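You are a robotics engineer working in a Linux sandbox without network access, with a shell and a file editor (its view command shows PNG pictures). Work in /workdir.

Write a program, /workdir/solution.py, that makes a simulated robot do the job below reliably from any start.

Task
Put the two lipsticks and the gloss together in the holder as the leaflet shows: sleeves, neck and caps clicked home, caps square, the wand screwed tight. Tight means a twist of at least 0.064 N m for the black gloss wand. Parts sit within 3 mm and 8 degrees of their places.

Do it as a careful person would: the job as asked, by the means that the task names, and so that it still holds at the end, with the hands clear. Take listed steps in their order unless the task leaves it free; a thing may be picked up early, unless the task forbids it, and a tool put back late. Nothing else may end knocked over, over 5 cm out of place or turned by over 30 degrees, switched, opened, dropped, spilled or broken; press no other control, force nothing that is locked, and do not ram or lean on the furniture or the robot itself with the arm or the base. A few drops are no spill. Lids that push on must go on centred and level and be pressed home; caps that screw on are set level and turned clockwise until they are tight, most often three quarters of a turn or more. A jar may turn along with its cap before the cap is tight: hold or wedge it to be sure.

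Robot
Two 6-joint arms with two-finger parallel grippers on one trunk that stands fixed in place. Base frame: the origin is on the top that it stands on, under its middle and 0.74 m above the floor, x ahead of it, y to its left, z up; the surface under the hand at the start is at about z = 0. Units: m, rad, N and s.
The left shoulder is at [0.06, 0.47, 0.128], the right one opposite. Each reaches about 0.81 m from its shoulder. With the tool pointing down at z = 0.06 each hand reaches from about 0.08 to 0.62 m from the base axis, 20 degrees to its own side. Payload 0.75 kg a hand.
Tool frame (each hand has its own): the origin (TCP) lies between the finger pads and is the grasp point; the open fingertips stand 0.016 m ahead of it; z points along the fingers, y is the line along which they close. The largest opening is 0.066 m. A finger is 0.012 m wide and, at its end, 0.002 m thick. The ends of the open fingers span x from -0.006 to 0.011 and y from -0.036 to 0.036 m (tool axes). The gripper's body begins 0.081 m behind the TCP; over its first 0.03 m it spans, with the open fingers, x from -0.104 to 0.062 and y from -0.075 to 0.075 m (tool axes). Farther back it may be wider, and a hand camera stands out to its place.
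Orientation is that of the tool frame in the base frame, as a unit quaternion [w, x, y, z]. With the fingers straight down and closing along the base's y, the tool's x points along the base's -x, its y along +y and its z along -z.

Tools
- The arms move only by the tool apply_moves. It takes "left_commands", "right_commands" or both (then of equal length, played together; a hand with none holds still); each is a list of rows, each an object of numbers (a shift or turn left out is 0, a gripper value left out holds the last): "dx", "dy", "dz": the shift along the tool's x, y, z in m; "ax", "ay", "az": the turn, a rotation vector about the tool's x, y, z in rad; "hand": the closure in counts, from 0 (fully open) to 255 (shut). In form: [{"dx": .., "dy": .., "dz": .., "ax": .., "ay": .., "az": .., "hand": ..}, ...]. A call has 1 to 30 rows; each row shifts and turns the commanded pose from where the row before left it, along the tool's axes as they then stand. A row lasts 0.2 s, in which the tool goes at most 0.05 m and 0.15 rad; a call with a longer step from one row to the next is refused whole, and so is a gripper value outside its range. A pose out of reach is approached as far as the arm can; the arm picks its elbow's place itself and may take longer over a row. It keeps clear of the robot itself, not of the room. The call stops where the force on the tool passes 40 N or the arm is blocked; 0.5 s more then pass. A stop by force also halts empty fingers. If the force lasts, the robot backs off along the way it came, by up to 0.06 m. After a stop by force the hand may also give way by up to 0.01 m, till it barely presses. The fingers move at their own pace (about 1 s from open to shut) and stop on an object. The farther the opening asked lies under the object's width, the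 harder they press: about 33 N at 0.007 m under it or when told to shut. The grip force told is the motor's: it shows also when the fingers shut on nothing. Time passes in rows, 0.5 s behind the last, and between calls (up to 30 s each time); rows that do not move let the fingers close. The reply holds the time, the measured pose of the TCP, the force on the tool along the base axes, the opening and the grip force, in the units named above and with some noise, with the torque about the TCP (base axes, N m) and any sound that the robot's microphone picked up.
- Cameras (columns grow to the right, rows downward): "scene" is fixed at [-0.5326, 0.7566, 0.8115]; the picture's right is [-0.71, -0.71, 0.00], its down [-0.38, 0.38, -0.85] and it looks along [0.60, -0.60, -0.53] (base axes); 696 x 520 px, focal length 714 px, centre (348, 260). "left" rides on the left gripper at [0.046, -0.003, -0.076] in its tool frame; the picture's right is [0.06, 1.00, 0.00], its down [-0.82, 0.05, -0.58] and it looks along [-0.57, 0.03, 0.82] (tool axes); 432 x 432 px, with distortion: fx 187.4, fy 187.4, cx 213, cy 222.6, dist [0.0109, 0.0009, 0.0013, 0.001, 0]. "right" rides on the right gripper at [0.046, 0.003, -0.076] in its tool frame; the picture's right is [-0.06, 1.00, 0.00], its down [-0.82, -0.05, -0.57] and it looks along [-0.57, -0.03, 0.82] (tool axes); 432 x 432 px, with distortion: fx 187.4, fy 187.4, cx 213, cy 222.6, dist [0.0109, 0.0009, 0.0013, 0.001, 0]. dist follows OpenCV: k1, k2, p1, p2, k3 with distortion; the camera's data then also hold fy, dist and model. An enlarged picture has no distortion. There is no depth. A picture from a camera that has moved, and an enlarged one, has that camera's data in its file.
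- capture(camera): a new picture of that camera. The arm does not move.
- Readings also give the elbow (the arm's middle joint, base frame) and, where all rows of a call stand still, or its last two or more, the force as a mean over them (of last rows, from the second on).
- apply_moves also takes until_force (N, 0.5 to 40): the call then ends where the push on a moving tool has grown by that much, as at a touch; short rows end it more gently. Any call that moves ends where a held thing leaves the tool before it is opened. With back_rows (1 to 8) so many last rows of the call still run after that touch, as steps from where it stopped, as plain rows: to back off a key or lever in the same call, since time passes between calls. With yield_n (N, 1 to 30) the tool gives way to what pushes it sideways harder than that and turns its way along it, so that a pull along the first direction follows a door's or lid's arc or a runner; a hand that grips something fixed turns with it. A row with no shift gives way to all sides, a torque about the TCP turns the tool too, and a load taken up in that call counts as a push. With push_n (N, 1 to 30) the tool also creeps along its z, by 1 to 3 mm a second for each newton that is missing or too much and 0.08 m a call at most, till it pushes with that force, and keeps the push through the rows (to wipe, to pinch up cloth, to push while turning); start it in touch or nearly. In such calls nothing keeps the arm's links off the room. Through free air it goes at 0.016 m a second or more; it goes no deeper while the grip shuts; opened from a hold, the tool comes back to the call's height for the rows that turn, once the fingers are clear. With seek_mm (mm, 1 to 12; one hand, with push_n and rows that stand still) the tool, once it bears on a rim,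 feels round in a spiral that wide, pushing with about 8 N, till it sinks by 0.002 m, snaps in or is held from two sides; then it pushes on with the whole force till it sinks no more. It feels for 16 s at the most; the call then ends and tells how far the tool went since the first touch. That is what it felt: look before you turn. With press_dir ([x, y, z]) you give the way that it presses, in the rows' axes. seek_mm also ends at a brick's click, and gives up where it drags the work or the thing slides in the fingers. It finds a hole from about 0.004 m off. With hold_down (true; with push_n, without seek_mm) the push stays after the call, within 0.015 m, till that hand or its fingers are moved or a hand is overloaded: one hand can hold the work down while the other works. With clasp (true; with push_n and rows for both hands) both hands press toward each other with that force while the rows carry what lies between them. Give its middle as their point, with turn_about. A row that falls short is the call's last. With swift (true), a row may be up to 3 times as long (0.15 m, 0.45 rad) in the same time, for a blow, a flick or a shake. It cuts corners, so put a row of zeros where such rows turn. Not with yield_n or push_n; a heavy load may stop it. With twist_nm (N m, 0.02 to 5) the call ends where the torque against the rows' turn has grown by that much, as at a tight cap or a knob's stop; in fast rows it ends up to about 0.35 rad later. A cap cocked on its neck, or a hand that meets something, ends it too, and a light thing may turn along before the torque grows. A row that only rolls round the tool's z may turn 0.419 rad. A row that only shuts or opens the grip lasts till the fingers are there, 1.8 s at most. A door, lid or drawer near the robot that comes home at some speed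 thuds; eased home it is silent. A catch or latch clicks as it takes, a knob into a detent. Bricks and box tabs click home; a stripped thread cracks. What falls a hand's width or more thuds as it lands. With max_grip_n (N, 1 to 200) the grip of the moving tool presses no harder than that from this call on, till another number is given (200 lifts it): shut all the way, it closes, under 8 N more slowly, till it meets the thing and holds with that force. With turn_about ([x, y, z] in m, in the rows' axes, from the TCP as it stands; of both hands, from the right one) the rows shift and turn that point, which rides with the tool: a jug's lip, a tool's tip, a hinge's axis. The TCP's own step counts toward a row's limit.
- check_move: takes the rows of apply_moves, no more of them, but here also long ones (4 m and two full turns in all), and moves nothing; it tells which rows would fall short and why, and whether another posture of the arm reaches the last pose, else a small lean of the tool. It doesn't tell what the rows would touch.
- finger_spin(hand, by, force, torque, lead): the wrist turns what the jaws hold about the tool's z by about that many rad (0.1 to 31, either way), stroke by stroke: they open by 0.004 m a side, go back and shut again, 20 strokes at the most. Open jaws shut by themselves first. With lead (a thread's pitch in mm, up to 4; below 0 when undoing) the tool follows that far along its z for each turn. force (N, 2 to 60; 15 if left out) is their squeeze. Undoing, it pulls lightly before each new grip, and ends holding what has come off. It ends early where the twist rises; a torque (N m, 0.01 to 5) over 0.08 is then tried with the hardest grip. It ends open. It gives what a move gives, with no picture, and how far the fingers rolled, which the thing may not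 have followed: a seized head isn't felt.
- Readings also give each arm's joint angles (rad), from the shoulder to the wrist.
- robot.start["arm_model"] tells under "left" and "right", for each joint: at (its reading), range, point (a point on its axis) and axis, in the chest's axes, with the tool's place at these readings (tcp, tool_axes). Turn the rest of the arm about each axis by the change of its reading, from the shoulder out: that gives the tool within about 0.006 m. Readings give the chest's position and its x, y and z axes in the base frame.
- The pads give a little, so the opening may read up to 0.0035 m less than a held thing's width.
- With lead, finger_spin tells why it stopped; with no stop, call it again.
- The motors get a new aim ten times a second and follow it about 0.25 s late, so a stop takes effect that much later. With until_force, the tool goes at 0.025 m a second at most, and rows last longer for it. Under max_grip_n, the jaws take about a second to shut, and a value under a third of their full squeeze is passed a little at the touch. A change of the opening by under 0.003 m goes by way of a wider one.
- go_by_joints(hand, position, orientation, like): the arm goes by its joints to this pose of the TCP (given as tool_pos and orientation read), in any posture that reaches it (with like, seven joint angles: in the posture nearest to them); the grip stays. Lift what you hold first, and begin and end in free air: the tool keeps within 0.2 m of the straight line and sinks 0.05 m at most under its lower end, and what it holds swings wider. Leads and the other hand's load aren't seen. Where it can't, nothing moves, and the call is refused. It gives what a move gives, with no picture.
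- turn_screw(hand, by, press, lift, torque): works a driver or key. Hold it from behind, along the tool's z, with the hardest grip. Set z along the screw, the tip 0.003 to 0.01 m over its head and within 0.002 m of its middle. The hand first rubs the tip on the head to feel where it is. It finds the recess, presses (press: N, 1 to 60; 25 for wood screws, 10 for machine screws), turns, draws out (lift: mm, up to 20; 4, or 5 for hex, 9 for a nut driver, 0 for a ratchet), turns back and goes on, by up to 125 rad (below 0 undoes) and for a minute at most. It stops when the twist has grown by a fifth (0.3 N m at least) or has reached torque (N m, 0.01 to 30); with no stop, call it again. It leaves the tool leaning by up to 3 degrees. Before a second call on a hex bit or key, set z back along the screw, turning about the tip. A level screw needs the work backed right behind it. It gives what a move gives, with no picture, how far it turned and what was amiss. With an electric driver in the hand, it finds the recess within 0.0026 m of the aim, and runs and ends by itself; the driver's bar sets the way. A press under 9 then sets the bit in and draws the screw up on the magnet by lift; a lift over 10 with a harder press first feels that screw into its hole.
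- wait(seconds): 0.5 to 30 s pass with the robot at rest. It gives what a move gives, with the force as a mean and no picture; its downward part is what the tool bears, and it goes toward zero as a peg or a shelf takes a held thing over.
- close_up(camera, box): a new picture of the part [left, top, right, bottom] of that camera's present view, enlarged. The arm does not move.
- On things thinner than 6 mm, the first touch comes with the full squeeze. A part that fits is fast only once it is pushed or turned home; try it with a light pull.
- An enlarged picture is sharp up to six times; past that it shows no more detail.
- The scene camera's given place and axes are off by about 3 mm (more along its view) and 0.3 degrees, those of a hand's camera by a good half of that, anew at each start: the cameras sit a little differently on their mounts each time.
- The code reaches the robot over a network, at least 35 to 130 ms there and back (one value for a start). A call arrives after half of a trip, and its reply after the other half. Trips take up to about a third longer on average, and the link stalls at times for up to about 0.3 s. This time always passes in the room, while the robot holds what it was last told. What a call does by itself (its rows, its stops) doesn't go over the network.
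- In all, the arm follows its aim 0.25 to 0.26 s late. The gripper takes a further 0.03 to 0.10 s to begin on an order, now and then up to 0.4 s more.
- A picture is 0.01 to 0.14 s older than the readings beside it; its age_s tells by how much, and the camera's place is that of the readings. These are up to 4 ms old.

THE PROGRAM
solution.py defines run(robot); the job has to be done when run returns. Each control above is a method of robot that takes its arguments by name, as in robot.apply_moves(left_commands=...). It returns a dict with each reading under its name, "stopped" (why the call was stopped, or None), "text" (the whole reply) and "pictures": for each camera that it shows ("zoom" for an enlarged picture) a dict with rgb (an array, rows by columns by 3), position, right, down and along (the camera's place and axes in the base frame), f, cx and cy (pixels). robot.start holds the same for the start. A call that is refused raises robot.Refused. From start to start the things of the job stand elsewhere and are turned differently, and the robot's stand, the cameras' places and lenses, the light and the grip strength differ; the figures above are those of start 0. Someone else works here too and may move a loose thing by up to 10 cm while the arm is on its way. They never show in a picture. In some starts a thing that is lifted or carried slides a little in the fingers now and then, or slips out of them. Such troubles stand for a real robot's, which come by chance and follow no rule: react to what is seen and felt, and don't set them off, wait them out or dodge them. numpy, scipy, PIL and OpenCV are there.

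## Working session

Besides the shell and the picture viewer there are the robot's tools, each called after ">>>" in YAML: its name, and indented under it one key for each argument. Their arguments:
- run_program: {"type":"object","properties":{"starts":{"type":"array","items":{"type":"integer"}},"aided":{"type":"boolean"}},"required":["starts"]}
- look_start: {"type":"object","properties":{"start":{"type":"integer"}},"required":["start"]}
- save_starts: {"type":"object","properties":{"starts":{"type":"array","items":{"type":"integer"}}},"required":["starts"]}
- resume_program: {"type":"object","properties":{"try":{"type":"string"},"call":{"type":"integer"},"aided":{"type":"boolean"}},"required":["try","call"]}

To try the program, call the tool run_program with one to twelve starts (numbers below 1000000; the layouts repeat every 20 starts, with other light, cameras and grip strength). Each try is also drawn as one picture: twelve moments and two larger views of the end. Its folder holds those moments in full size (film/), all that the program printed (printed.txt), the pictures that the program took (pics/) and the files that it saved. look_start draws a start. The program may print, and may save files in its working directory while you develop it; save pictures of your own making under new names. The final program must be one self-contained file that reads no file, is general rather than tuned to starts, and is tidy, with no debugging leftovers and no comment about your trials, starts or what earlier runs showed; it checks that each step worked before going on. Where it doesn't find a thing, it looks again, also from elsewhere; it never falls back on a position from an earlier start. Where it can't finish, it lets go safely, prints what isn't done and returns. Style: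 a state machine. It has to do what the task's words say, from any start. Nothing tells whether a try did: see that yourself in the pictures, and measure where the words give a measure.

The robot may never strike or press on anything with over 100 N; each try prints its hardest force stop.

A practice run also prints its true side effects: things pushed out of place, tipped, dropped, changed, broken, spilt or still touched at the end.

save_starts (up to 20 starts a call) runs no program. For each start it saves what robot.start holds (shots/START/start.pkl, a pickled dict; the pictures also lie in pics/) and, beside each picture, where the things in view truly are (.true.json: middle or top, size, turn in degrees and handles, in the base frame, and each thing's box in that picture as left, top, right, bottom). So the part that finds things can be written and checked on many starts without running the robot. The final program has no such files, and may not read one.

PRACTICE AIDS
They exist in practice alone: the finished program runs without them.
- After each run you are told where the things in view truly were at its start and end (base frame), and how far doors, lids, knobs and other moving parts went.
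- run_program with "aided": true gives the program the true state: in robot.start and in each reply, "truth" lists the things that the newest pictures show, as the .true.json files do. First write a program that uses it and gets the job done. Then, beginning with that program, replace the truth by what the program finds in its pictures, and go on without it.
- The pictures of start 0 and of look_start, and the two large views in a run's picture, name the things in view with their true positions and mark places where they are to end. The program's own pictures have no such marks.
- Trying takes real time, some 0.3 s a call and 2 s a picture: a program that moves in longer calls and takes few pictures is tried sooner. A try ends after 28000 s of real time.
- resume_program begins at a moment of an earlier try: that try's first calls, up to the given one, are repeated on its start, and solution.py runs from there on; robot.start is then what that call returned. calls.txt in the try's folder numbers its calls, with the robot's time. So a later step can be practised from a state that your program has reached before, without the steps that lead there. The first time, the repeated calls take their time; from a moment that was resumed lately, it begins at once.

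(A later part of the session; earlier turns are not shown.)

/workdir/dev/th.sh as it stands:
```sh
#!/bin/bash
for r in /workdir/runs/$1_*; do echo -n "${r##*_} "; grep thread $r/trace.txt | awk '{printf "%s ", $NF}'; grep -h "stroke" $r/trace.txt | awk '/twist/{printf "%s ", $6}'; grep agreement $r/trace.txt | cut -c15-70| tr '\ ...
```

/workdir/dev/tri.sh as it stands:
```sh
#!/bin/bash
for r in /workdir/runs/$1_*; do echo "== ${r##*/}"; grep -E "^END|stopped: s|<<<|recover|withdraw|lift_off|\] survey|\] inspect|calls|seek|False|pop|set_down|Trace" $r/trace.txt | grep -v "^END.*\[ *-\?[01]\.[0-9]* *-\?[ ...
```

>>> run_program:
  starts: [626,627,628,629,633,634]
  aided: true

```text
start 626: the program ran to its end; ended at 705 s after 553 calls; force stops 0; side effects: none; picture: runs/059_start626/film.png
truly, at the start (base frame, m): garnet lipstick case middle [0.136, 0.241, 0.012], turned 149.0 degrees; garnet lipstick bullet middle [0.221, -0.073, 0.026], turned 6.0 degrees; petal lipstick case middle [0.257, 0.251, 0.02], turned 151.0 degrees; petal lipstick bullet middle [0.201, -0.217, 0.026], turned 14.0 degrees; coral gloss tube middle [0.389, -0.135, 0.041], turned -56.0 degrees; gold twist sleeve middle [0.151, 0.153, 0.024], turned -82.0 degrees; garnet lipstick cap middle [0.381, -0.095, 0.034], turned -62.0 degrees; silver twist sleeve middle [0.194, 0.038, 0.032], turned 160.0 degrees; petal lipstick cap middle [0.108, 0.191, 0.026], turned 15.0 degrees; white wiper neck middle [0.455, -0.216, 0.008], turned 59.0 degrees; black gloss wand middle [0.38, -0.225, 0.06], turned 90.0 degrees; steel lipstick holder middle [0.29, -0.01, 0.019], turned -90.0 degrees; green work board middle [0.3, -0.01, 0.035], turned -90.0 degrees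; lip set leaflet middle [0.536, 0.007, 0.133], turned -89.0 degrees; white wash cloth middle [0.255, -0.442, 0.019]
truly, at the end (base frame, m): garnet lipstick case middle [0.29, 0.048, 0.03], turned 180.0 degrees; petal lipstick case middle [0.29, -0.01, 0.03], turned -180.0 degrees; coral gloss tube middle [0.29, -0.068, 0.051], turned -91.0 degrees; garnet lipstick cap middle [0.29, 0.048, 0.068], turned 0.0 degrees; petal lipstick cap middle [0.29, -0.01, 0.068], turned 90.0 degrees; black gloss wand middle [0.29, -0.068, 0.078], turned -31.0 degrees; white wash cloth middle [0.255, -0.442, 0.019]; lilac tray middle [0.39, -0.705, 0.018], turned -90.0 degrees; lip set leaflet middle [0.536, 0.008, 0.133], turned -89.0 degrees
The set is together.

start 627: the program ran to its end; ended at 761 s after 558 calls; force stops 0; side effects: none; picture: runs/059_start627/film.png
truly, at the start (base frame, m): garnet lipstick case middle [0.058, 0.113, 0.012], turned 101.0 degrees; garnet lipstick bullet middle [0.413, -0.034, 0.026], turned 68.0 degrees; petal lipstick case middle [0.208, 0.284, 0.011], turned -30.0 degrees; petal lipstick bullet middle [0.336, -0.129, 0.026], turned 134.0 degrees; coral gloss tube middle [0.376, -0.057, 0.041], turned -11.0 degrees; gold twist sleeve middle [0.122, 0.081, 0.024], turned -146.0 degrees; garnet lipstick cap middle [0.134, -0.06, 0.011], turned 91.0 degrees; silver twist sleeve middle [0.223, -0.112, 0.032], turned 9.0 degrees; petal lipstick cap middle [0.188, 0.179, 0.034], turned 160.0 degrees; white wiper neck middle [0.404, 0.014, 0.019], turned 113.0 degrees; black gloss wand middle [0.38, -0.225, 0.06], turned 90.0 degrees; steel lipstick holder middle [0.29, -0.01, 0.019], turned -90.0 degrees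; green work board middle [0.3, -0.01, 0.035], turned -90.0 degrees; lip set leaflet middle [0.543, -0.011, 0.133], turned -88.0 degrees; white wash cloth middle [0.255, -0.442, 0.019]
truly, at the end (base frame, m): garnet lipstick case middle [0.29, 0.049, 0.03], turned 180.0 degrees; petal lipstick case middle [0.29, -0.01, 0.03], turned 0.0 degrees; petal lipstick bullet middle [0.29, -0.01, 0.07], turned 86.0 degrees; coral gloss tube middle [0.29, -0.068, 0.051], turned -92.0 degrees; garnet lipstick cap middle [0.29, 0.049, 0.068], turned -179.0 degrees; petal lipstick cap middle [0.29, -0.01, 0.068], turned -90.0 degrees; black gloss wand middle [0.29, -0.068, 0.078], turned -33.0 degrees; white wash cloth middle [0.255, -0.442, 0.019]; lilac tray middle [0.39, -0.705, 0.018], turned -90.0 degrees
The set is together.

start 628: the program ran to its end; ended at 634 s after 513 calls; force stops 0; side effects: none; picture: runs/059_start628/film.png
truly, at the start (base frame, m): garnet lipstick case middle [0.26, 0.247, 0.02], turned 140.0 degrees; garnet lipstick bullet middle [0.481, -0.023, 0.018], turned 65.0 degrees; petal lipstick case middle [0.399, 0.196, 0.02], turned -55.0 degrees; petal lipstick bullet middle [0.439, -0.297, 0.018], turned 9.0 degrees; coral gloss tube middle [0.272, 0.08, 0.041], turned 8.0 degrees; gold twist sleeve middle [0.219, 0.133, 0.024], turned 55.0 degrees; garnet lipstick cap middle [0.422, 0.056, 0.034], turned -90.0 degrees; silver twist sleeve middle [0.177, -0.028, 0.024], turned 155.0 degrees; petal lipstick cap middle [0.312, 0.179, 0.034], turned 136.0 degrees; white wiper neck middle [0.303, -0.242, 0.019], turned 173.0 degrees; black gloss wand middle [0.43, -0.225, 0.06], turned 90.0 degrees; steel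 lipstick holder middle [0.34, -0.01, 0.019], turned -90.0 degrees; green work board middle [0.35, -0.01, 0.035], turned -90.0 degrees; lip set leaflet middle [0.613, -0.032, 0.133], turned -91.0 degrees; white wash cloth middle [0.305, -0.442, 0.019]
truly, at the end (base frame, m): garnet lipstick case middle [0.34, 0.048, 0.03], turned -180.0 degrees; garnet lipstick bullet middle [0.34, 0.048, 0.07], turned 18.0 degrees; petal lipstick case middle [0.34, -0.01, 0.03], turned 0.0 degrees; coral gloss tube middle [0.34, -0.068, 0.051], turned 88.0 degrees; garnet lipstick cap middle [0.34, 0.048, 0.068], turned 1.0 degrees; petal lipstick cap middle [0.34, -0.01, 0.068], turned 180.0 degrees; black gloss wand middle [0.34, -0.068, 0.078], turned -22.0 degrees; white wash cloth middle [0.305, -0.442, 0.019]; lip set leaflet middle [0.613, -0.032, 0.133], turned -91.0 degrees
The set is together.

start 629: the program ran to its end; ended at 607 s after 493 calls; force stops 0; side effects: none; picture: runs/059_start629/film.png
truly, at the start (base frame, m): garnet lipstick case middle [0.188, 0.07, 0.02], turned -36.0 degrees; garnet lipstick bullet middle [0.444, 0.023, 0.018], turned 106.0 degrees; petal lipstick case middle [0.383, -0.012, 0.02], turned -32.0 degrees; petal lipstick bullet middle [0.381, -0.084, 0.026], turned 132.0 degrees; coral gloss tube middle [0.365, -0.273, 0.041], turned 158.0 degrees; gold twist sleeve middle [0.416, 0.268, 0.024], turned 42.0 degrees; garnet lipstick cap middle [0.396, 0.107, 0.034], turned -46.0 degrees; silver twist sleeve middle [0.407, 0.048, 0.032], turned -87.0 degrees; petal lipstick cap middle [0.191, 0.121, 0.034], turned 122.0 degrees; white wiper neck middle [0.436, -0.017, 0.011], turned -164.0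 degrees; black gloss wand middle [0.38, -0.225, 0.06], turned 90.0 degrees; steel lipstick holder middle [0.29, -0.01, 0.019], turned -90.0 degrees; green work board middle [0.3, -0.01, 0.035], turned -90.0 degrees; lip set leaflet middle [0.565, -0.01, 0.133], turned -90.0 degrees; white wash cloth middle [0.255, -0.442, 0.019]
truly, at the end (base frame, m): garnet lipstick case middle [0.29, 0.048, 0.03], turned 90.0 degrees; garnet lipstick bullet middle [0.29, 0.047, 0.07], turned 142.0 degrees; petal lipstick case middle [0.29, -0.01, 0.03], turned -91.0 degrees; petal lipstick bullet middle [0.29, -0.01, 0.07], turned 89.0 degrees; coral gloss tube middle [0.29, -0.068, 0.051], turned 88.0 degrees; gold twist sleeve middle [0.29, 0.048, 0.048], turned 62.0 degrees; garnet lipstick cap middle [0.29, 0.048, 0.068], turned 0.0 degrees; silver twist sleeve middle [0.29, -0.01, 0.048], turned -42.0 degrees; petal lipstick cap middle [0.29, -0.01, 0.068], turned -180.0 degrees; black gloss wand middle [0.29, -0.068, 0.078], turned -19.0 degrees; white wash cloth middle [0.255, -0.442, 0.019]
The set is together.

start 633: the program ran to its end; ended at 618 s after 496 calls; force stops 0; side effects: none; picture: runs/059_start633/film.png
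truly, at the start (base frame, m): garnet lipstick case middle [0.207, -0.025, 0.02], turned -39.0 degrees; garnet lipstick bullet middle [0.138, -0.038, 0.018], turned -73.0 degrees; petal lipstick case middle [0.436, 0.011, 0.012], turned -66.0 degrees; petal lipstick bullet middle [0.223, 0.075, 0.026], turned -167.0 degrees; coral gloss tube middle [0.276, -0.199, 0.041], turned -79.0 degrees; gold twist sleeve middle [0.161, -0.084, 0.024], turned -179.0 degrees; garnet lipstick cap middle [0.247, 0.329, 0.026], turned -146.0 degrees; silver twist sleeve middle [0.378, -0.036, 0.032], turned -55.0 degrees; petal lipstick cap middle [0.15, 0.141, 0.026], turned 120.0 degrees; white wiper neck middle [0.183, 0.085, 0.019], turned -53.0 degrees; black gloss wand middle [0.38, -0.225, 0.06], turned 90.0 degrees; steel lipstick holder middle [0.29, -0.01, 0.019], turned -90.0 degrees; green work board middle [0.3, -0.01, 0.035], turned -90.0 degrees; lip set leaflet middle [0.565, -0.01, 0.133], turned -90.0 degrees; white wash cloth middle [0.255, -0.442, 0.019]
truly, at the end (base frame, m): garnet lipstick case middle [0.29, 0.047, 0.03], turned 0.0 degrees; petal lipstick case middle [0.29, -0.01, 0.03], turned 0.0 degrees; petal lipstick bullet middle [0.29, -0.011, 0.07], turned -110.0 degrees; coral gloss tube middle [0.29, -0.068, 0.051], turned -92.0 degrees; garnet lipstick cap middle [0.29, 0.047, 0.068], turned -90.0 degrees; silver twist sleeve middle [0.29, -0.01, 0.048], turned -96.0 degrees; petal lipstick cap middle [0.29, -0.01, 0.068], turned -180.0 degrees; black gloss wand middle [0.29, -0.068, 0.078], turned -42.0 degrees; white wash cloth middle [0.255, -0.442, 0.019]; lilac tray middle [0.39, -0.705, 0.018], turned -90.0 degrees
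The set is together.

start 634: the program ran to its end; ended at 720 s after 543 calls; force stops 0; side effects: none; picture: runs/059_start634/film.png
truly, at the start (base frame, m): garnet lipstick case middle [0.275, 0.0, 0.02], turned 57.0 degrees; garnet lipstick bullet middle [0.311, -0.32, 0.018], turned -53.0 degrees; petal lipstick case middle [0.425, 0.116, 0.02], turned 124.0 degrees; petal lipstick bullet middle [0.429, -0.002, 0.026], turned -38.0 degrees; coral gloss tube middle [0.183, -0.258, 0.01], turned -75.0 degrees; gold twist sleeve middle [0.383, 0.215, 0.032], turned 49.0 degrees; garnet lipstick cap middle [0.202, -0.005, 0.026], turned -35.0 degrees; silver twist sleeve middle [0.248, -0.061, 0.032], turned -63.0 degrees; petal lipstick cap middle [0.494, 0.116, 0.017], turned 90.0 degrees; white wiper neck middle [0.125, -0.27, 0.011], turned -19.0 degrees; black gloss wand middle [0.43, -0.225, 0.06], turned 90.0 degrees; steel lipstick holder middle [0.34, -0.01, 0.019], turned -90.0 degrees; green work board middle [0.35, -0.01, 0.035], turned -90.0 degrees; lip set leaflet middle [0.615, 0.03, 0.133], turned -89.0 degrees; white wash cloth middle [0.305, -0.442, 0.019]
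truly, at the end (base frame, m): garnet lipstick case middle [0.34, 0.047, 0.03], turned 90.0 degrees; petal lipstick case middle [0.34, -0.01, 0.03], turned 180.0 degrees; coral gloss tube middle [0.34, -0.068, 0.051], turned -2.0 degrees; gold twist sleeve middle [0.34, 0.047, 0.048], turned 81.0 degrees; garnet lipstick cap middle [0.34, 0.047, 0.068], turned 0.0 degrees; silver twist sleeve middle [0.34, -0.01, 0.048], turned -116.0 degrees; petal lipstick cap middle [0.34, -0.01, 0.068], turned 90.0 degrees; white wiper neck middle [0.34, -0.068, 0.087], turned -176.0 degrees; black gloss wand middle [0.34, -0.068, 0.078], turned -30.0 degrees; white wash cloth middle [0.305, -0.442, 0.019]; lilac tray middle [0.44, -0.705, 0.018], turned -90.0 degrees; lip set leaflet middle [0.615, 0.03, 0.133], turned -89.0 degrees
The set is together.
```

```bash
cd /workdir; dev/th.sh 059; dev/tri.sh 059 | grep -v "<<<"
```

```text
start626 156 156 False  [ 98 100  95  87  95  96  93  95  96  80]  
start627 355 356 False  [99 98 98 91 98 98 94 96 95 97]  
start628 261 261 False  [ 95 100  99  98  94  98  96  98  97  99]  
start629 266 266 False  [96 96 93 95 97 96 89 94 90 94]  
start633 103 103 False  [ 99 100  98  97  94  98  96  99  98  96]  
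start634 146 146 False  [100 100  99  99  95  98  96 100  99  96]  
== 059_start626
     seek -1 5 s [-0.1  0.8 -0.4] 'went: [-0.0007, 0.0001, -0.0103]']
     seek -1 3 s [0.5 0.1 0.1] 'went: [0.0005, 0.0003, -0.0105]']
[232 t324] inspect petal bullet
   #332 apply_moves stopped: stopped in row 3 (left hand): the force on the tool changed by as much as was asked; the commanded pose now lies on the row's line, as far al
     seek -1 18 s [ 1.6 -2.4 29. ] ["left joints allow a turn about the tool's z of: [4.189, -1.92]"]
[332 t454] lift_off petal cap
[382 t505] set_down wiper neck
END gloss wand [-0.2 -0.  -4. ] 0 -31.0
calls 553 cpu 123.159913349
== 059_start627
[77 t135] inspect petal case
[80 t139] inspect petal case
[100 t181] set_down petal case
     seek -1 8 s [ 0.1  0.1 -1.7] 'went: [-0.0009, -0.0013, -0.011]']
[291 t421] set_down garnet cap
[317 t461] set_down garnet cap
END gloss wand [-0.1 -0.1 -4. ] 0 -33.0
calls 558 cpu 135.786786308
== 059_start628
[111 t174] withdraw gloss tube
END gloss wand [-0.3  0.  -4. ] 0 -22.0
calls 513 cpu 125.255086471
== 059_start629
END gloss wand [-0.2  0.  -4. ] 0 -19.0
calls 493 cpu 119.391375785
== 059_start633
     seek -1 4 s [ 0.3  0.2 -0.5] 'went: [-0.0002, 0.0, -0.0103]']
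     seek -1 8 s [-0.3 -0.1  0.1] 'went: [-0.0012, 0.0013, -0.0098]']
END gloss wand [-0.1  0.1 -4. ] 0 -42.0
calls 496 cpu 115.539219138
== 059_start634
     seek -1 6 s [ 0.6 -0.5 -0.6] 'went: [-0.0004, 0.0005, -0.0105]']
[201 t296] inspect garnet bullet
[300 t411] inspect petal cap
[303 t415] inspect petal cap
[306 t418] inspect petal cap
[310 t427] inspect petal cap
[326 t451] set_down petal cap
[368 t503] inspect wiper neck
END gloss wand [-0.2 -0.  -4. ] 0 -30.0
calls 543 cpu 128.744496298
```

```bash
cd /workdir; ls runs | tail -3; wc -l solution.py; echo; grep -B22 -A14 "withdraw gloss" runs/059_start628/trace.txt | cut -c1-170; echo ======; grep -B20 -A8 "withdraw gloss" runs/057_start607/trace.txt | cut -c1-170
```

```text
059_start629
059_start633
059_start634
2337 solution.py

        move 2 [-0.2  0.1 -1.5] [ 0.1  0.2 -0.3]
         level 10.5 [-0.4  0.3  9.3] [7.3, -9.6, 2.2]
         level 6.0 [-0.1  0.2  6.4] [1.6, -3.0, 5.6]
         level 1.5 [-0.1  0.2  2.7] [2.4, -2.3, 5.4]
         level -3.0 [-0.  -0.1 -1.1] [6.4, -10.3, 10.0]
[95 t148] check petal case
        move 4 [-0.1  0.1 -0.3] [ 0. -0. -0.]
     refind True score 0.61 shift [0.2 0.1 0. ] [341.8 -11.1  30. ] tilt 0 | true tilt 0 err [0.4 0.1 0. ] yaw err -0 true 0.0 agree 0 83
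[101 t152] advance petal case
[101 t152] choose gloss tube
     pick right c0.1 pad [274.   79.1  62.7] hd 97 tilt 10 roll 0 op 31 cpu 2
[101 t152] approach gloss tube
        travel 33 [-0.7 -1.2 -0. ] [ 0.4  0.3 -0.1]
        travel 0 [ 202.8 -532.2   81. ] [ 0.5  0.3 10. ]
        travel 20 [-0.6  0.1  2.4] [ 0.2 -0.4  0.1]
     refind True score 0.67 shift [-0.1 -0.3 -0.2] [273.9  78.7  40.5] tilt 0 | true tilt 0 err [-0.3 -0.1 -0.5] yaw err 0 true 8.0 agree 35
     this way by 60
[108 t170] grasp gloss tube
        settle 1 [-0.9 -0.7 -3.1] [-0.2  0.   0. ]
        settle 1 [-0.5  0.4  3.9] [0.2 0.1 0.1]
        move 7 [1.  2.1 7.8] [ 1.  -0.5  0.1]
     width 30.9
[111 t174] withdraw gloss tube
        move 4 [ 0.3 -0.3 -4.4] [-0.2  0.  -0.1]
[114 t177] choose gloss tube
     pick right c0.3 pad [273.9  78.7  62.5] hd -82 tilt -10 roll -0 op 31 cpu 1
[114 t177] approach gloss tube
        travel 34 [-0.9 -0.5 -6.1] [-0.4  0.3 -0.1]
     refind True score 0.56 shift [ 0.5 -0.2 -0.1] [274.3  78.5  40.4] tilt 0 | true tilt 0 err [ 0.3 -0.2 -0.6] yaw err -1 true 8.0 agree 25
     this way by 60
[118 t187] grasp gloss tube
        settle 1 [ 1.1 -0.1  4.4] [ 0.  -0.1  0. ]
        settle 1 [0.2 1.6 1.6] [ 0.4 -0.1  0. ]
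        move 7 [-0.8 -1.  -4.3] [-0.1  0.  -0. ]
        settle 1 [-0.1 -0.3 -1.5] [-0.2 -0.  -0. ]
        settle 1 [-0.2  0.5  1.2] [-0.1 -0.  -0. ]
        settle 1 [-0.   1.4  2.2] [ 0.4 -0.1 -0.1]
======
         level 1.5 [ 0.2 -1.   8.6] [3.6, -8.2, 16.0]
   #148 apply_moves stopped: stopped in row 5 (left hand): it sank and bears again, or is held from two sides; the commanded pose is now the measured one heard: None
     seek -1 2 s [ 0.1 -0.4 -1.7] ["left joints allow a turn about the tool's z of: [4.189, -1.92]", 'the left tool went since the first touch: [-0.0002, 0.0002, -0.0103]
[148 t240] check petal case
        move 4 [-0.3 -0.6 -3.9] [ 0.4  0.1 -0.1]
     refind True score 0.64 shift [-0.  -0.3  0. ] [284.8 -11.4  30. ] tilt 0 | true tilt 0 err [ 0.1 -0.2  0. ] yaw err 0 true 0.0 agree [ 0 74 98] [79 76  0]
[154 t243] advance petal case
[154 t243] choose gloss tube
     pick right c0.0 pad [370.1 -57.9  63.3] hd 78 tilt -0 roll -0 op 31 cpu 1
[154 t243] approach gloss tube
        travel 34 [0.5 0.5 0.5] [ 0.3 -0.1  0.2]
        travel 0 [  53.3 -397.5   81.4] [10.   0.4 29.7]
        travel 16 [-1.  -0.6 -0.3] [0.  0.1 0.2]
     refind True score 0.59 shift [ 0.4 -0.8 -0.7] [370.5 -58.7  40.6] tilt 0 | true tilt 0 err [-0.2 -0.6 -0.4] yaw err -0 true -11.0 agree [35  0 95]
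     this way by 60
[161 t259] grasp gloss tube
        settle 1 [-0.3 -0.8 -5.2] [-0.1 -0.2 -0.2]
        settle 1 [ 0.2 -0.6  2.9] [-0.1  0.  -0.2]
        move 7 [0.9 0.2 6.1] [ 0.2 -0.3  0.2]
     width 30.8
[164 t264] withdraw gloss tube
        move 3 [1.8 0.7 2.4] [ 0.6 -0.6  0.1]
[167 t267] choose gloss tube
     pick right c0.1 pad [370.4 -58.7  62.6] hd -11 tilt 0 roll -0 op 31 cpu 1
[167 t267] approach gloss tube
        travel 17 [-1.  -3.   1.3] [-0.6  0.5  0.2]
     refind True score 0.62 shift [0.1 0.8 0.1] [370.5 -57.9  40.6] tilt 0 | true tilt 0 err [-0.1  0.2 -0.4] yaw err -1 true -11.0 agree [15  0 90]
     this way by 60
[170 t272] grasp gloss tube
```

```bash
cd /workdir; grep -B26 -A34 "lift_off petal cap" runs/059_start626/trace.txt | cut -c1-170
```

```text
     refind True score 0.66 shift [-0.1 -1.4 -0.7] [111.6 190.7  26.3] tilt 0 | true tilt 0 err [ 0.1 -0.6  0.3] yaw err -1 true 15.0 agree 0
     this way by 60
[310 t415] grasp petal cap
        settle 1 [ 0.2  0.1 -0.7] [ 0.1 -0.   0. ]
        move 6 [-0.2 -0.3 -1.2] [ 0.1  0.1 -0.4]
        settle 1 [ 0.3  0.2 -1. ] [ 0.2 -0.1  0.2]
        settle 1 [ 0.5  1.3 -0.8] [0.4 0.  0.3]
        settle 1 [-0.4 -0.3 -0.3] [-0.   0.  -0.2]
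        move 3 [ 0.5  0.2 -1.1] [ 0.1 -0.1  0.1]
     width 21.3
[317 t422] bring petal cap
        travel 20 [-0.1  0.5  2.1] [-0.3  0.   0. ]
     to left c0.1 pad [294.6 -10.2  81.1] hd -0 tilt 3 roll 0 op 30 | hold d[ 3.1 -0.1 -0.8] r[ 0.2  2.8 -0. ]
     held [291.8  -9.8 128.5] tilt 3 | true tilt 0 err [-0.2  1.4  0.5] yaw err -0 true 0.0
[321 t428] insert petal cap
        move 3 [ 0.4 -0.3 -0.8] [-0.   0.3  0.2]
         level 43.5 [-0.8  0.2 42.9] [9.9, -19.5, 3.1]
         level 39.0 [ 0.1  0.5 38.8] [5.8, -11.1, 3.8]
         level 34.5 [-0.6  1.  30.8] [5.3, -10.1, 3.4]
        move 1 [-0.7  0.9 -2.3] [ 0.2  0.  -0.2]
        settle 1 [-0.2 -0.4  1.3] [-0.1 -0.2  0.1]
         level 33.0 [-0.5 -1.  33.8] [0.9, -2.6, 5.5]
         level 28.5 [ 0.8 -1.3 32.4] [1.0, -2.2, 1.7]
         level 24.0 [ 0.8 -1.7 29.6] [4.5, -12.9, 16.7]
   #332 apply_moves stopped: stopped in row 3 (left hand): the force on the tool changed by as much as was asked; the commanded pose now lies on the row's line, as far al
     seek -1 18 s [ 1.6 -2.4 29. ] ["left joints allow a turn about the tool's z of: [4.189, -1.92]"]
[332 t454] lift_off petal cap
         out 4.5 [-0.3  0.7  1.5] [-3.8, 6.6, -4.3]
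         out 9.0 [ 0.8  0.1 10.4] [-2.2, 3.5, -5.7]
         out 13.5 [ 0.4  0.1 13. ] [-3.3, 7.9, -5.8]
         out 18.0 [-0.   0.5 16.8] [-3.2, 6.1, -6.4]
         out 22.5 [-0.6 -0.1 18.2] [-8.5, 15.8, -5.3]
         out 27.0 [ 0.3  0.2 27. ] [-1.7, 1.6, -5.1]
         out 31.5 [ 0.1 -0.1 30.4] [4.6, -8.2, -2.3]
[340 t460] bring petal cap
        travel 3 [ 0.3  0.6 -3.9] [0.4 0.4 0.1]
     to left c0.1 pad [294.8 -10.   80. ] hd 0 tilt 5 roll -0 op 30 | hold d[ 1.5  0.1 -1.2] r[-0.3  2.   0.2]
     held [292.7  -9.6 122.7] tilt 3 | true tilt 2 err [0.7 0.5 0.7] yaw err -0 true 0.0
[344 t462] insert petal cap
        move 1 [ 0.5 -0.1 -1.9] [ 0.4  0.2 -0.4]
         level 43.5 [ 0.1  0.6 42.8] [10.0, -19.5, 2.0]
         level 39.0 [-1.1  0.3 37.7] [8.1, -16.6, 3.7]
         level 34.5 [-0.3 -0.8 35.4] [-0.2, 0.6, 3.8]
        move 1 [-0.8  0.1 -0.3] [0.2 0.1 0.1]
        settle 1 [ 0.5 -0.5  0.1] [-0.  -0.2  0.1]
        settle 1 [-1.1 -0.4 -0.8] [-0.1  0.2  0.1]
        settle 1 [-0.3  0.4  0.3] [ 0.1 -0.1  0.1]
         level 28.5 [-0.8 -0.2 28.6] [0.4, -1.3, 3.3]
         level 24.0 [-0.9  0.1 25. ] [0.3, -1.7, 3.7]
         level 19.5 [-0.6 -0.3 19.1] [0.2, -1.7, 5.5]
         level 15.0 [-0.4 -0.9 14.9] [0.4, -2.4, 5.6]
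         level 10.5 [ 0.1 -1.  12.5] [1.5, -3.2, 4.0]
         level 6.0 [ 0.4 -0.8  6.2] [1.0, -1.5, 4.5]
         level 1.5 [ 0.4 -0.9  1.6] [0.8, -3.2, 6.6]
   #360 apply_moves stopped: None heard: snap
         level -3.0 [-0.1 -1.  -0. ] [1.9, -3.9, 14.7]
[360 t476] press petal cap
[360 t476] check petal cap
        move 5 [-0.1  0.2 -0.1] [-0.2 -0.1  0.1]
     refind True score 0.79 shift [ 0.3 -0.5  0.7] [293.5 -10.6  68.2] tilt 0 | true tilt 0 err [ 0.5 -0.5  0.2] yaw err 0 true 0.0 agree 0 83
[366 t480] advance petal cap
```

```bash
cd /workdir; ls; cat mk.sh; ls dev; cp -r src dev/src_v9; wc -l src/*.py; ls runs | tail -5; cat dev/tri.sh; cat dev/th.sh
```

```text
__pycache__
data
dev
mk.sh
pics
runs
shots
solution.py
src
start0
truth_all.txt
#!/bin/bash
# mk.sh [dev files]: builds solution.py
cd /workdir
cat src/[a-z]_*.py "$@" > solution.py
python3 -m py_compile solution.py && wc -l solution.py
an1.py
an2.py
an3.py
an4.py
an5.py
base0.py
base17.py
blob.py
calls.py
data.py
dumps.py
ed.py
env.sh
ex1.py
ex10.py
ex11.py
ex12.py
ex13.py
ex2.py
ex20.py
ex21.py
ex22.py
ex23.py
ex24.py
ex25.py
ex26.py
ex27.py
ex3.py
ex4.py
ex5.py
ex6.py
ex7.py
ex8.py
ex9.py
exp_drop.py
exp_end.py
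exp_flip.py
exp_screw.py
ins.py
j1.py
j2.py
j3.py
j4.py
j5.py
j6.py
lib.py
mkthaw.py
mkways.py
notes.py
plot.py
rect.py
replay.py
sheet.py
src_v1
src_v2
src_v3
src_v4
src_v5
src_v6
src_v7
src_v8
strokes.py
t1.py
t10.py
t11.py
t12.py
t13.py
t14.py
t15.py
t16.py
t17.py
t18.py
t19.py
t2.py
t20.py
t21.py
t22.py
t23.py
t24.py
t25.py
t26.py
t27.py
t28.py
t29.py
t3.py
t30.py
t31.py
t32.py
t33.py
t34.py
t35.py
t36.py
t4.py
t40.py
t41.py
t42.py
t43.py
t44.py
t45.py
t46.py
t47.py
t5.py
t50.py
t51.py
t52.py
t53.py
t54.py
t55.py
t56.py
t57.py
t58.py
t59.py
t6.py
t60.py
t61.py
t62.py
t7.py
t8.py
t9.py
th.sh
thaw.py
thawed.py
trace.py
tri.sh
vis0.py
xbase.py
   170 src/a_geometry.py
    93 src/b_shapes.py
   137 src/b_solids.py
   234 src/c_vision.py
    89 src/d_calibration.py
   187 src/e_arm.py
   174 src/f_scene.py
   304 src/g_finding.py
   320 src/h_planning.py
   449 src/z_job.py
  2157 total
059_start627
059_start628
059_start629
059_start633
059_start634
#!/bin/bash
for r in /workdir/runs/$1_*; do echo "== ${r##*/}"; grep -E "^END|stopped: s|<<<|recover|withdraw|lift_off|\] survey|\] inspect|calls|seek|False|pop|set_down|Trace" $r/trace.txt | grep -v "^END.*\[ *-\?[01]\.[0-9]* *-\?[01]\.[0-9]* *-\?[01]\.[0-9]* *\] [01] " | grep -v -E "torque grew|it sank and bears|twist_nm|\[[0-9] t[0-9]*\] survey" | sed -E 's/\["(left|right) joints[^"]*", //; s/the (left|right) tool went since the first touch/went/' | cut -c1-170; done
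#!/bin/bash
for r in /workdir/runs/$1_*; do echo -n "${r##*_} "; grep thread $r/trace.txt | awk '{printf "%s ", $NF}'; grep -h "stroke" $r/trace.txt | awk '/twist/{printf "%s ", $6}'; grep agreement $r/trace.txt | cut -c15-70| tr '\n' ' '; echo; done
```

```bash
cd /workdir; ./mk.sh; cat src/z_job.py
```

```text
2157 solution.py


# ---------------------------------------------------------------------------- the job

SURVEY = (  # the camera's x and y from the board's middle, and its heading, for the left hand
    (-0.14, 0.17, 0), (0.0, 0.17, 0), (-0.05, 0.18, -90), (-0.05, 0.37, -90), (-0.30, 0.19, 0))
WIDER_SURVEY = ((-0.12, 0.35, 0), (0.05, 0.35, 0), (-0.05, 0.25, 90), (-0.17, 0.22, -130))
SURVEY_HEIGHT = 0.3
LEAST_AGREEMENT = 0.4  # of the board's edges in a survey; below it, the board is not where it was taken to be
SURVEY_BOXES = ((0, 0, 228, 228), (204, 0, 432, 228))
LOOKOUT = np.array([0.13, 0.44, 0.19])  # where the left hand waits and watches, from the board's middle
PATIENCE, MOST_STOPS = 14, 4  # for one part: how often a state may come up, and how often a move may be stopped
PLAY = 2.5 * MM  # how far above its seat a part may seem to be
SNUG = 4.5 * MM  # within this of its seat, what holds a part up is its catch
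BEARING = 5.5 * MM  # a hand that stays so far behind its aim bears on something
STEP, OVERRUN = 4.5 * MM, 3 * MM  # a step of a careful move, and how far beyond its end it aims
STROKE, THREAD_STROKES = 1.2, 11  # a stroke of the wrist in rad, and how many run the wand down its thread
THREAD_TRAVEL = 4 * MM
SLEEVE_RIM = 30 * MM  # how far above its seat a cap meets the sleeve
GUIDING_SQUEEZE, RUNNING_SQUEEZE, TIGHTENING_SQUEEZE = 3, 4, 15  # N; a light grip cannot pry the neck out
TIGHT = 0.066  # N m


class Job:
    """The state machine. Each state is a method that returns the next one."""

    def __init__(self, robot):
        self.robot = robot
        self.calibration = Calibration()
        self.sounds = []  # the snaps and pops heard since work on this part began
        self.arms = [Arm(robot, name, self.calibration, self.sounds) for name in ("right", "left")]
        self.scene = Scene(self.calibration, leaflet_parts())
        self.todo = list(self.scene.parts)
        self.arm = self.arms[0]  # the arm at work
        self.move = Move()  # where its hand closes or opens next
        self.hold = None  # the part's pose in the tool frame while it is held
        self.origin = None  # where the held part was taken from
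        self.misses = 0  # how often it has not gone in since
        self.strokes = 0  # how many the wand has had
        self.visits = Counter()

    @property
    def part(self):
        return self.todo[0]

    @property
    def clicked(self):
        return self.sounds[-1:] == ["snap"]

    def run(self):
        state = self.orient
        while state:
            self.visits[state] += 1
            if self.visits[state] > (MOST_STOPS if state == self.recover else PATIENCE):
                state = self.finish
            try:
                state = state()
            except (Stopped, self.robot.Refused) as trouble:
                print(f"Interrupted: {trouble}")
                state = self.let_go if state == self.finish else self.recover
        print(f"Not done: {', '.join(part.name for part in self.todo)}." if self.todo else "The set is together.")

    # ------------------------------------------------------------------------ states

    def orient(self):
        """Finds the board from where the hands now are, and starts the calibration from it."""
        views = [View(self.robot.capture(camera=name)["pictures"][name]) for name in ("right", "left", "scene")]
        for arm, view in zip(self.arms, views):
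            view.hide_fingers(arm.mount, arm.opening, 3 * MM)
        self.calibration.begin(find_board(views))
        for arm, view in zip(self.arms, views):
            arm.place_view(view)
        self.scene.leaflet = self.calibration.board @ flat_pose(BOARD_SLAB[1][0] + 15 * MM, 0, 0)
        self.use(self.arms[1])
        return self.survey

    def survey(self):
        """Photographs the table from above and finds all parts that are not yet home."""
        wide = self.part.pose is None and self.visits[self.survey] % 2 == 0
        whole, enlarged = [], []
        for arm in sorted(self.arms, key=lambda arm: arm is not self.arm):
            self.use(arm)
            for x, y, heading in SURVEY + WIDER_SURVEY * wide:
                R = tool_axes(arm.side * heading * DEG, 10 * DEG)
                eye = carry(self.calibration.board, (x, arm.side * y, SURVEY_HEIGHT))
                self.travel(pose(eye - R @ arm.mount[:3, 3], R), FULL_OPENING)
                whole.append(arm.photograph(self.bodies()))
                enlarged += [arm.photograph(self.bodies(), box) for box in SURVEY_BOXES]
        if np.median([view.agreement for view in whole]) < LEAST_AGREEMENT:
            return self.orient
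        board = self.calibration.board
        for view in whole + enlarged:
            view.pose = board @ inverse(view.board) @ view.pose
        self.scene.find_leaflet(whole + enlarged)
        for part in self.todo:
            part.put(None)
        wand, stand = self.todo[-1], board @ WAND_STAND
        score, T = in_socket(wand, stand, facing(enlarged, stand[:3, 3] + wand.solid.length * UP))
        if score > LEAST_LIKENESS[wand.colour]:
            wand.put(T, stand)
        lost = [part for part in self.todo if part.pose is None]
        low, high = ((-0.12, -0.52), (0.68, 0.52)) if wide else board[:2, 3] + ((-0.32, -0.42), (0.24, 0.42))
        search = Search(self.scene, enlarged, low, high, [part.colour for part in lost])
        search.map_clutter()
        search.locate(lost)
        return self.choose

    def choose(self):
        """Plans the next grasp, once it is known where the next part is and which way round."""
        if not self.todo:
            return self.finish
        if self.part.pose is None:
            return self.survey
        if self.part.rival is not None and self.visits[self.inspect] < 4:
            return self.inspect
        if self.part.solid is WAND and self.scene.in_seat(self.part, self.part.pose):
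            return self.screw
        self.move = Planner(self.scene, self.arms, self.part).pick()
        return self.approach if self.move.arm else self.survey

    def inspect(self):
        """Looks at one end of the part from near."""
        part = self.part
        end = (part.pose, part.rival)[self.visits[self.inspect] % 2][:3, 2] * (1, 1, 0)
        side = unit(end + 0.2 * unit((0, np.sign(part.middle[1]), 0) - part.middle * (1, 0, 0)))
        move = viewpoint(self.scene, self.arms, part, unit(side + 0.7 * UP))
        if move.arm:
            self.use(move.arm)
            self.travel(move.tool)
            before, view = part.pose, self.look(part.hull)
            if not refind(self.scene, part, [view]):
                return self.survey
            view.pose = shifted(view.pose, carry(before, part.solid.middle) - part.middle)
            place_part(self.scene, part, before, [view, *part.views])
        return self.choose

    def approach(self):
        """Brings the open hand over the part and aims it by a fresh look."""
        part, move = self.part, self.move
        self.use(move.arm)
        self.travel(move.hover, move.opening)
        before, view = part.pose, self.look(part.hull)
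        if not refind(self.scene, part, [view]):
            move.arm.failures.append(move.arm.joints(move.tool))
            return self.survey
        if part.socket is None and reversed_in(self.scene, part, view):
            return self.choose
        move.tool = spun_like(part.solid, part.pose, before) @ inverse(before) @ move.tool
        return self.grasp

    def grasp(self):
        """Closes on the part, checks the width between the pads and lifts."""
        arm, part = self.arm, self.part
        if not self.reach_down():
            return self.withdraw
        hold = squared(part.solid, inverse(arm.tool) @ part.pose)
        arm.set_opening(0)
        if not grips(arm, part.solid, hold):
            return self.withdraw
        socket, rise = part.socket, (self.scene.floor(part.hull) - part.hull[:, 2]).max() + HOVER
        self.hold, self.origin, self.misses = hold, part.pose, 0
        part.put(None)
        if socket is None:
            arm.move(backed_off(arm.tool, rise))
        elif self.scene.in_seat(part, socket) and self.origin[2, 2] > 0:
            return self.insert
        else:
            self.draw_out(rise)
        return self.bring

    def bring(self):
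        """Takes the part over its seat or over a free spot, and looks at how it lies in the hand."""
        arm, part = self.arm, self.part
        reluctance = 3 * DETOUR * (self.misses > 1 and part.solid is not WAND)
        move, seating = Planner(self.scene, self.arms, part).place(arm, self.hold, reluctance)
        if not move.arm:
            move = Move(0, arm, self.origin @ inverse(self.hold), self.move.opening, HOVER)
        self.move, planned = move, self.hold
        self.travel(move.hover)
        points = np.vstack([carry(arm.tool @ planned, part.solid.hull), carry(move.tool @ planned, part.depth * UP)])
        views = [self.look(points), self.watch(points)]
        if arm.empty:
            return self.recover
        self.hold = seen_hold(part, planned, arm, views)
        if distance(self.hold, planned) > 6 * MM or angle_between(self.hold[:3, 2], planned[:3, 2]) > 6 * DEG:
            return self.bring
        move.tool = move.tool @ planned @ inverse(self.hold)
        return self.insert if seating else self.set_down

    def set_down(self):
        """Stands or lays the part on the free spot, to take it anew from there."""
        self.line_up(0)
        self.lower(-OVERRUN)
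        self.part.put(self.scene.rested(self.part.solid, (self.move.tool @ self.hold)[None])[0])
        self.part.detours.append(self.part.pose)
        if self.misses:
            self.part.certainty = 0
        self.release()
        return self.choose

    def insert(self):
        """Lowers the part into its seat."""
        part = self.part
        seat = spun_like(part.solid, self.scene.seat(part), self.arm.tool @ self.hold)
        self.move.tool, self.move.rise = seat @ inverse(self.hold), part.depth + HOVER * 2 / 3
        self.line_up(part.depth)
        if part.solid is WAND:
            return self.feed if self.lower(part.depth / 2) else self.lift_off
        if part.solid is CAP and self.lower(SLEEVE_RIM + STEP):
            self.line_up(SLEEVE_RIM)
        self.lower(-OVERRUN)
        if self.height > SNUG and not self.clicked:
            self.arm.feel_for_hole(-UP)
        if self.height > SNUG and not self.clicked:
            return self.lift_off
        return self.press if part.solid in CLICKING else self.check

    def feed(self):
        """Lets the wand the rest of the way down, in a grip so light that the neck guides it."""
        self.arm.set_opening(0, GUIDING_SQUEEZE)
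        self.lower(MM)
        return self.check

    def press(self):
        """Presses the part home, harder and harder till it clicks or slips aside."""
        for _ in range(CLICKING[self.part.solid]):
            if self.clicked:
                break
            if np.linalg.norm(self.offset[:2]) > 3 * MM:
                return self.lift_off
            self.arm.press((self.arm.tool @ self.hold)[:3, 3], 4)
        return self.check

    def lift_off(self):
        """Lifts a part that has not gone in, to aim it anew."""
        self.misses += 1
        self.arm.rest()
        self.draw_out(self.move.rise - self.height)
        return self.bring

    def check(self):
        """Lets go of the part and looks whether it stands in its seat."""
        part = self.part
        seat = spun_like(part.solid, self.scene.seat(part), self.arm.tool @ self.hold)
        part.put(seat, seat)
        self.release()
        seen = self.sees_seated()
        if self.clicked:
            part.put(seat, seat)
        elif not seen:
            return self.survey
        elif part.solid is SLEEVE and self.visits[self.check] % 2 == 0:
            return self.turn_over
        elif part.solid in CLICKING or part.pose[2, 3] > seat[2, 3] + PLAY:
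            return self.choose
        return self.screw if part.solid is WAND else self.advance

    def turn_over(self):
        """Takes a sleeve that will not click to be upside down; its two ends look much alike."""
        self.part.put(reversals(SLEEVE, self.part.pose)[1], self.part.socket)
        self.part.certainty = np.inf
        return self.choose

    def screw(self):
        """Runs the wand down its thread, and goes on till it resists with the twist that counts as tight."""
        self.move = screwing_grasp(self.scene, self.arms, self.part)
        if not self.move.arm:
            return self.survey
        self.use(self.move.arm)
        self.travel(self.move.hover, self.move.opening)
        self.look(self.part.hull)
        if not self.reach_down():
            return self.withdraw
        for _ in range(max(THREAD_STROKES - self.strokes, 2)):
            self.stroke(RUNNING_SQUEEZE, 1.5 * MM)
        self.stroke(TIGHTENING_SQUEEZE, 0.8 * MM)
        resists = not self.stroke(TIGHTENING_SQUEEZE, 0.8 * MM, twist_nm=TIGHT)
        self.stroke(TIGHTENING_SQUEEZE, 0.8 * MM)
        self.arm.move(self.move.hover)
        if self.sounds[-1:] == ["pop"]:
            print("The wiper neck has come loose.")
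            return self.finish
        if not self.sees_seated():
            return self.survey
        sunk = (self.part.socket - self.part.pose)[2, 3] > THREAD_TRAVEL / 2
        return self.advance if resists and sunk else self.screw

    def advance(self):
        """Goes on to the next part."""
        self.todo.pop(0)
        for record in (self.visits, self.sounds, *(arm.failures for arm in self.arms)):
            record.clear()
        return self.choose

    def withdraw(self):
        """Backs off from a grasp that went wrong."""
        self.arm.failures.append(self.arm.joints(self.move.tool))
        self.arm.rest()
        self.arm.set_opening(self.move.opening)
        self.arm.move(self.move.hover)
        return self.survey if self.visits[self.withdraw] % 3 == 0 else self.choose

    def recover(self):
        """Gets clear after a stop, with the part if it is still in the hand."""
        arm = self.arm
        arm.read(self.robot.wait(seconds=1))
        arm.anchor()
        if self.hold is not None and self.scene.in_seat(self.part, arm.tool @ self.hold):
            return self.check
        if self.move.arm is arm:
            arm.failures.append(arm.joints(self.move.tool))
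        if self.hold is not None and not arm.empty:
            self.draw_out(self.part.depth + HOVER)
            return self.bring
        self.hold = None
        arm.set_opening(max(arm.opening, self.move.opening))
        arm.move(backed_off(arm.tool, 2 * HOVER))
        return self.survey

    def finish(self):
        """Puts back what the hand holds and takes the hands away."""
        if self.hold is not None:
            self.move = Move(0, self.arm, self.origin @ inverse(self.hold), self.move.opening, 4 * HOVER)
            self.travel(self.move.hover)
            self.line_up(0)
            self.lower(-OVERRUN)
            self.release()
        self.park()

    def let_go(self):
        """Opens the hand where it stands, since it can get no farther."""
        if self.hold is not None:
            self.arm.command([{"hand": 0}])

    # ------------------------------------------------------------------------ steps that the states share

    def bodies(self):
        held = [] if self.hold is None else [carry(self.arm.tool @ self.hold, self.part.solid.hull)]
        return held + [part.hull for part in self.scene.others()]

    def look(self, points):
        """An enlarged view of some points from the hand at work, once a whole view has placed that hand."""
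        self.arm.photograph(self.bodies())
        return self.arm.zoom_at(points, self.bodies(), 60)

    def watch(self, points):
        """An enlarged view of some points from the hand that waits, less what stands before them."""
        watcher, hand = self.arms[self.arm is self.arms[0]], hand_bodies(self.arm)
        view = watcher.zoom_at(points, self.bodies() + hand)
        eye = view.pose[:2, 3]
        reach = np.linalg.norm(points[:, :2] - eye, axis=1).min() - 10 * MM
        nearer = [part.hull for part in self.scene.others(self.part) if np.linalg.norm(part.middle[:2] - eye) < reach]
        view.hide(hand + nearer, 2)
        return view

    def sees_seated(self):
        """Measures the part's pose in its seat with both hands' cameras; false if it is not there."""
        return refind(self.scene, self.part, [self.look(self.part.hull), self.watch(self.part.hull)])

    def travel(self, goal, opening=None):
        """Takes the hand at work to a pose; it changes to a given opening only once it has risen clear."""
        arm = self.arm
        load = () if self.hold is None else carry(self.hold, self.part.solid.hull)
        rise, onward = route(self.scene, arm, goal, opening or arm.opening, load)
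        if opening and abs(opening - arm.opening) > MM:
            arm.follow(rise, learn=False)
            arm.set_opening(opening)
            rise = ()
        arm.follow([*rise, *onward])

    def park(self):
        """Takes the hand at work aside, to where its camera sees the holder."""
        place = carry(self.calibration.board, LOOKOUT * (1, self.arm.side, 1))
        x, y, _ = self.calibration.holder[:3, 3] - place
        self.travel(pose(place, tool_axes(np.arctan2(y, x), 10 * DEG)))
        self.arm.photograph(self.bodies())

    def use(self, arm):
        """Makes an arm the one at work, after the other has made way."""
        if arm is not self.arm:
            self.park()
            self.arm = arm

    def reach_down(self):
        """Goes from above to the planned pose with the fingers open; false if something is in the way."""
        arm, goal = self.arm, self.move.tool
        arm.settle(self.move.hover, 1.2 * MM, FINGER_TIP, height=0.5, tries=2)
        arm.move(goal, step=8 * MM)
        if arm.miss(goal, PAD) < BEARING:
            arm.settle(goal, MM, PAD)
        return arm.miss(goal, PAD) < 3 * MM

    @property
    def offset(self):
        """Where the held part is, from its planned place."""
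        return ((self.arm.tool - self.move.tool) @ self.hold)[:3, 3]

    @property
    def height(self):
        return self.offset[2]

    def line_up(self, depth):
        """Brings the held part exactly over its planned place, a little higher than it has to go down."""
        goal = shifted(self.move.tool, min(depth + 4 * MM, self.height + 7 * MM) * UP)
        self.arm.move(goal, step=8 * MM)
        self.arm.settle(goal, 0.7 * MM, self.hold[:3, 3], height=0.25, tries=5)

    def lower(self, height):
        """Lowers the held part stepwise to a height over its planned place; false if it clicks or bears before."""
        for level in np.arange(height, self.height - STEP / 2, STEP)[::-1]:
            self.arm.follow([self.arm.joints(shifted(self.move.tool, level * UP))], learn=False)
            if self.height - level > BEARING or self.clicked:
                return False
        return True

    def draw_out(self, rise):
        """Lifts the held part in small steps, feeling for the way out where it catches."""
        arm, start = self.arm, self.arm.tool
        for level in np.arange(STEP, rise + STEP, STEP):
            if level > (arm.tool - start)[2, 3]:
                arm.follow([arm.joints(shifted(start, level * UP))], learn=False)
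            if level > (arm.tool - start)[2, 3] + BEARING:
                arm.feel_for_hole(UP)

    def release(self):
        arm = self.arm
        arm.rest()
        arm.set_opening(self.move.opening)
        rise = carry(arm.tool @ self.hold, self.part.solid.hull)[:, 2].max() + HOVER - carry(arm.tool, FINGER_TIP)[2]
        self.hold = None
        arm.move(backed_off(arm.tool, rise))

    def stroke(self, squeeze, tolerance, **limit):
        """Centres the hand on the wand and turns it by one stroke of the wrist; false if the limit ends that."""
        arm, goal = self.arm, self.move.tool
        arm.settle(goal, tolerance, PAD, height=0.4, tries=5)
        arm.rest()
        arm.set_opening(0, squeeze)
        if not grips(arm, WAND, inverse(goal) @ self.part.pose):
            raise Stopped("the wand is not between the pads")
        whole = arm.roll(STROKE, 6 if limit else 4, **limit)
        arm.set_opening(self.move.opening)
        arm.roll(arm.linkage.sense * (arm.joints(goal) - arm.q)[5], 4)
        self.strokes += 1
        return whole


def run(robot):
    Job(robot).run()
```

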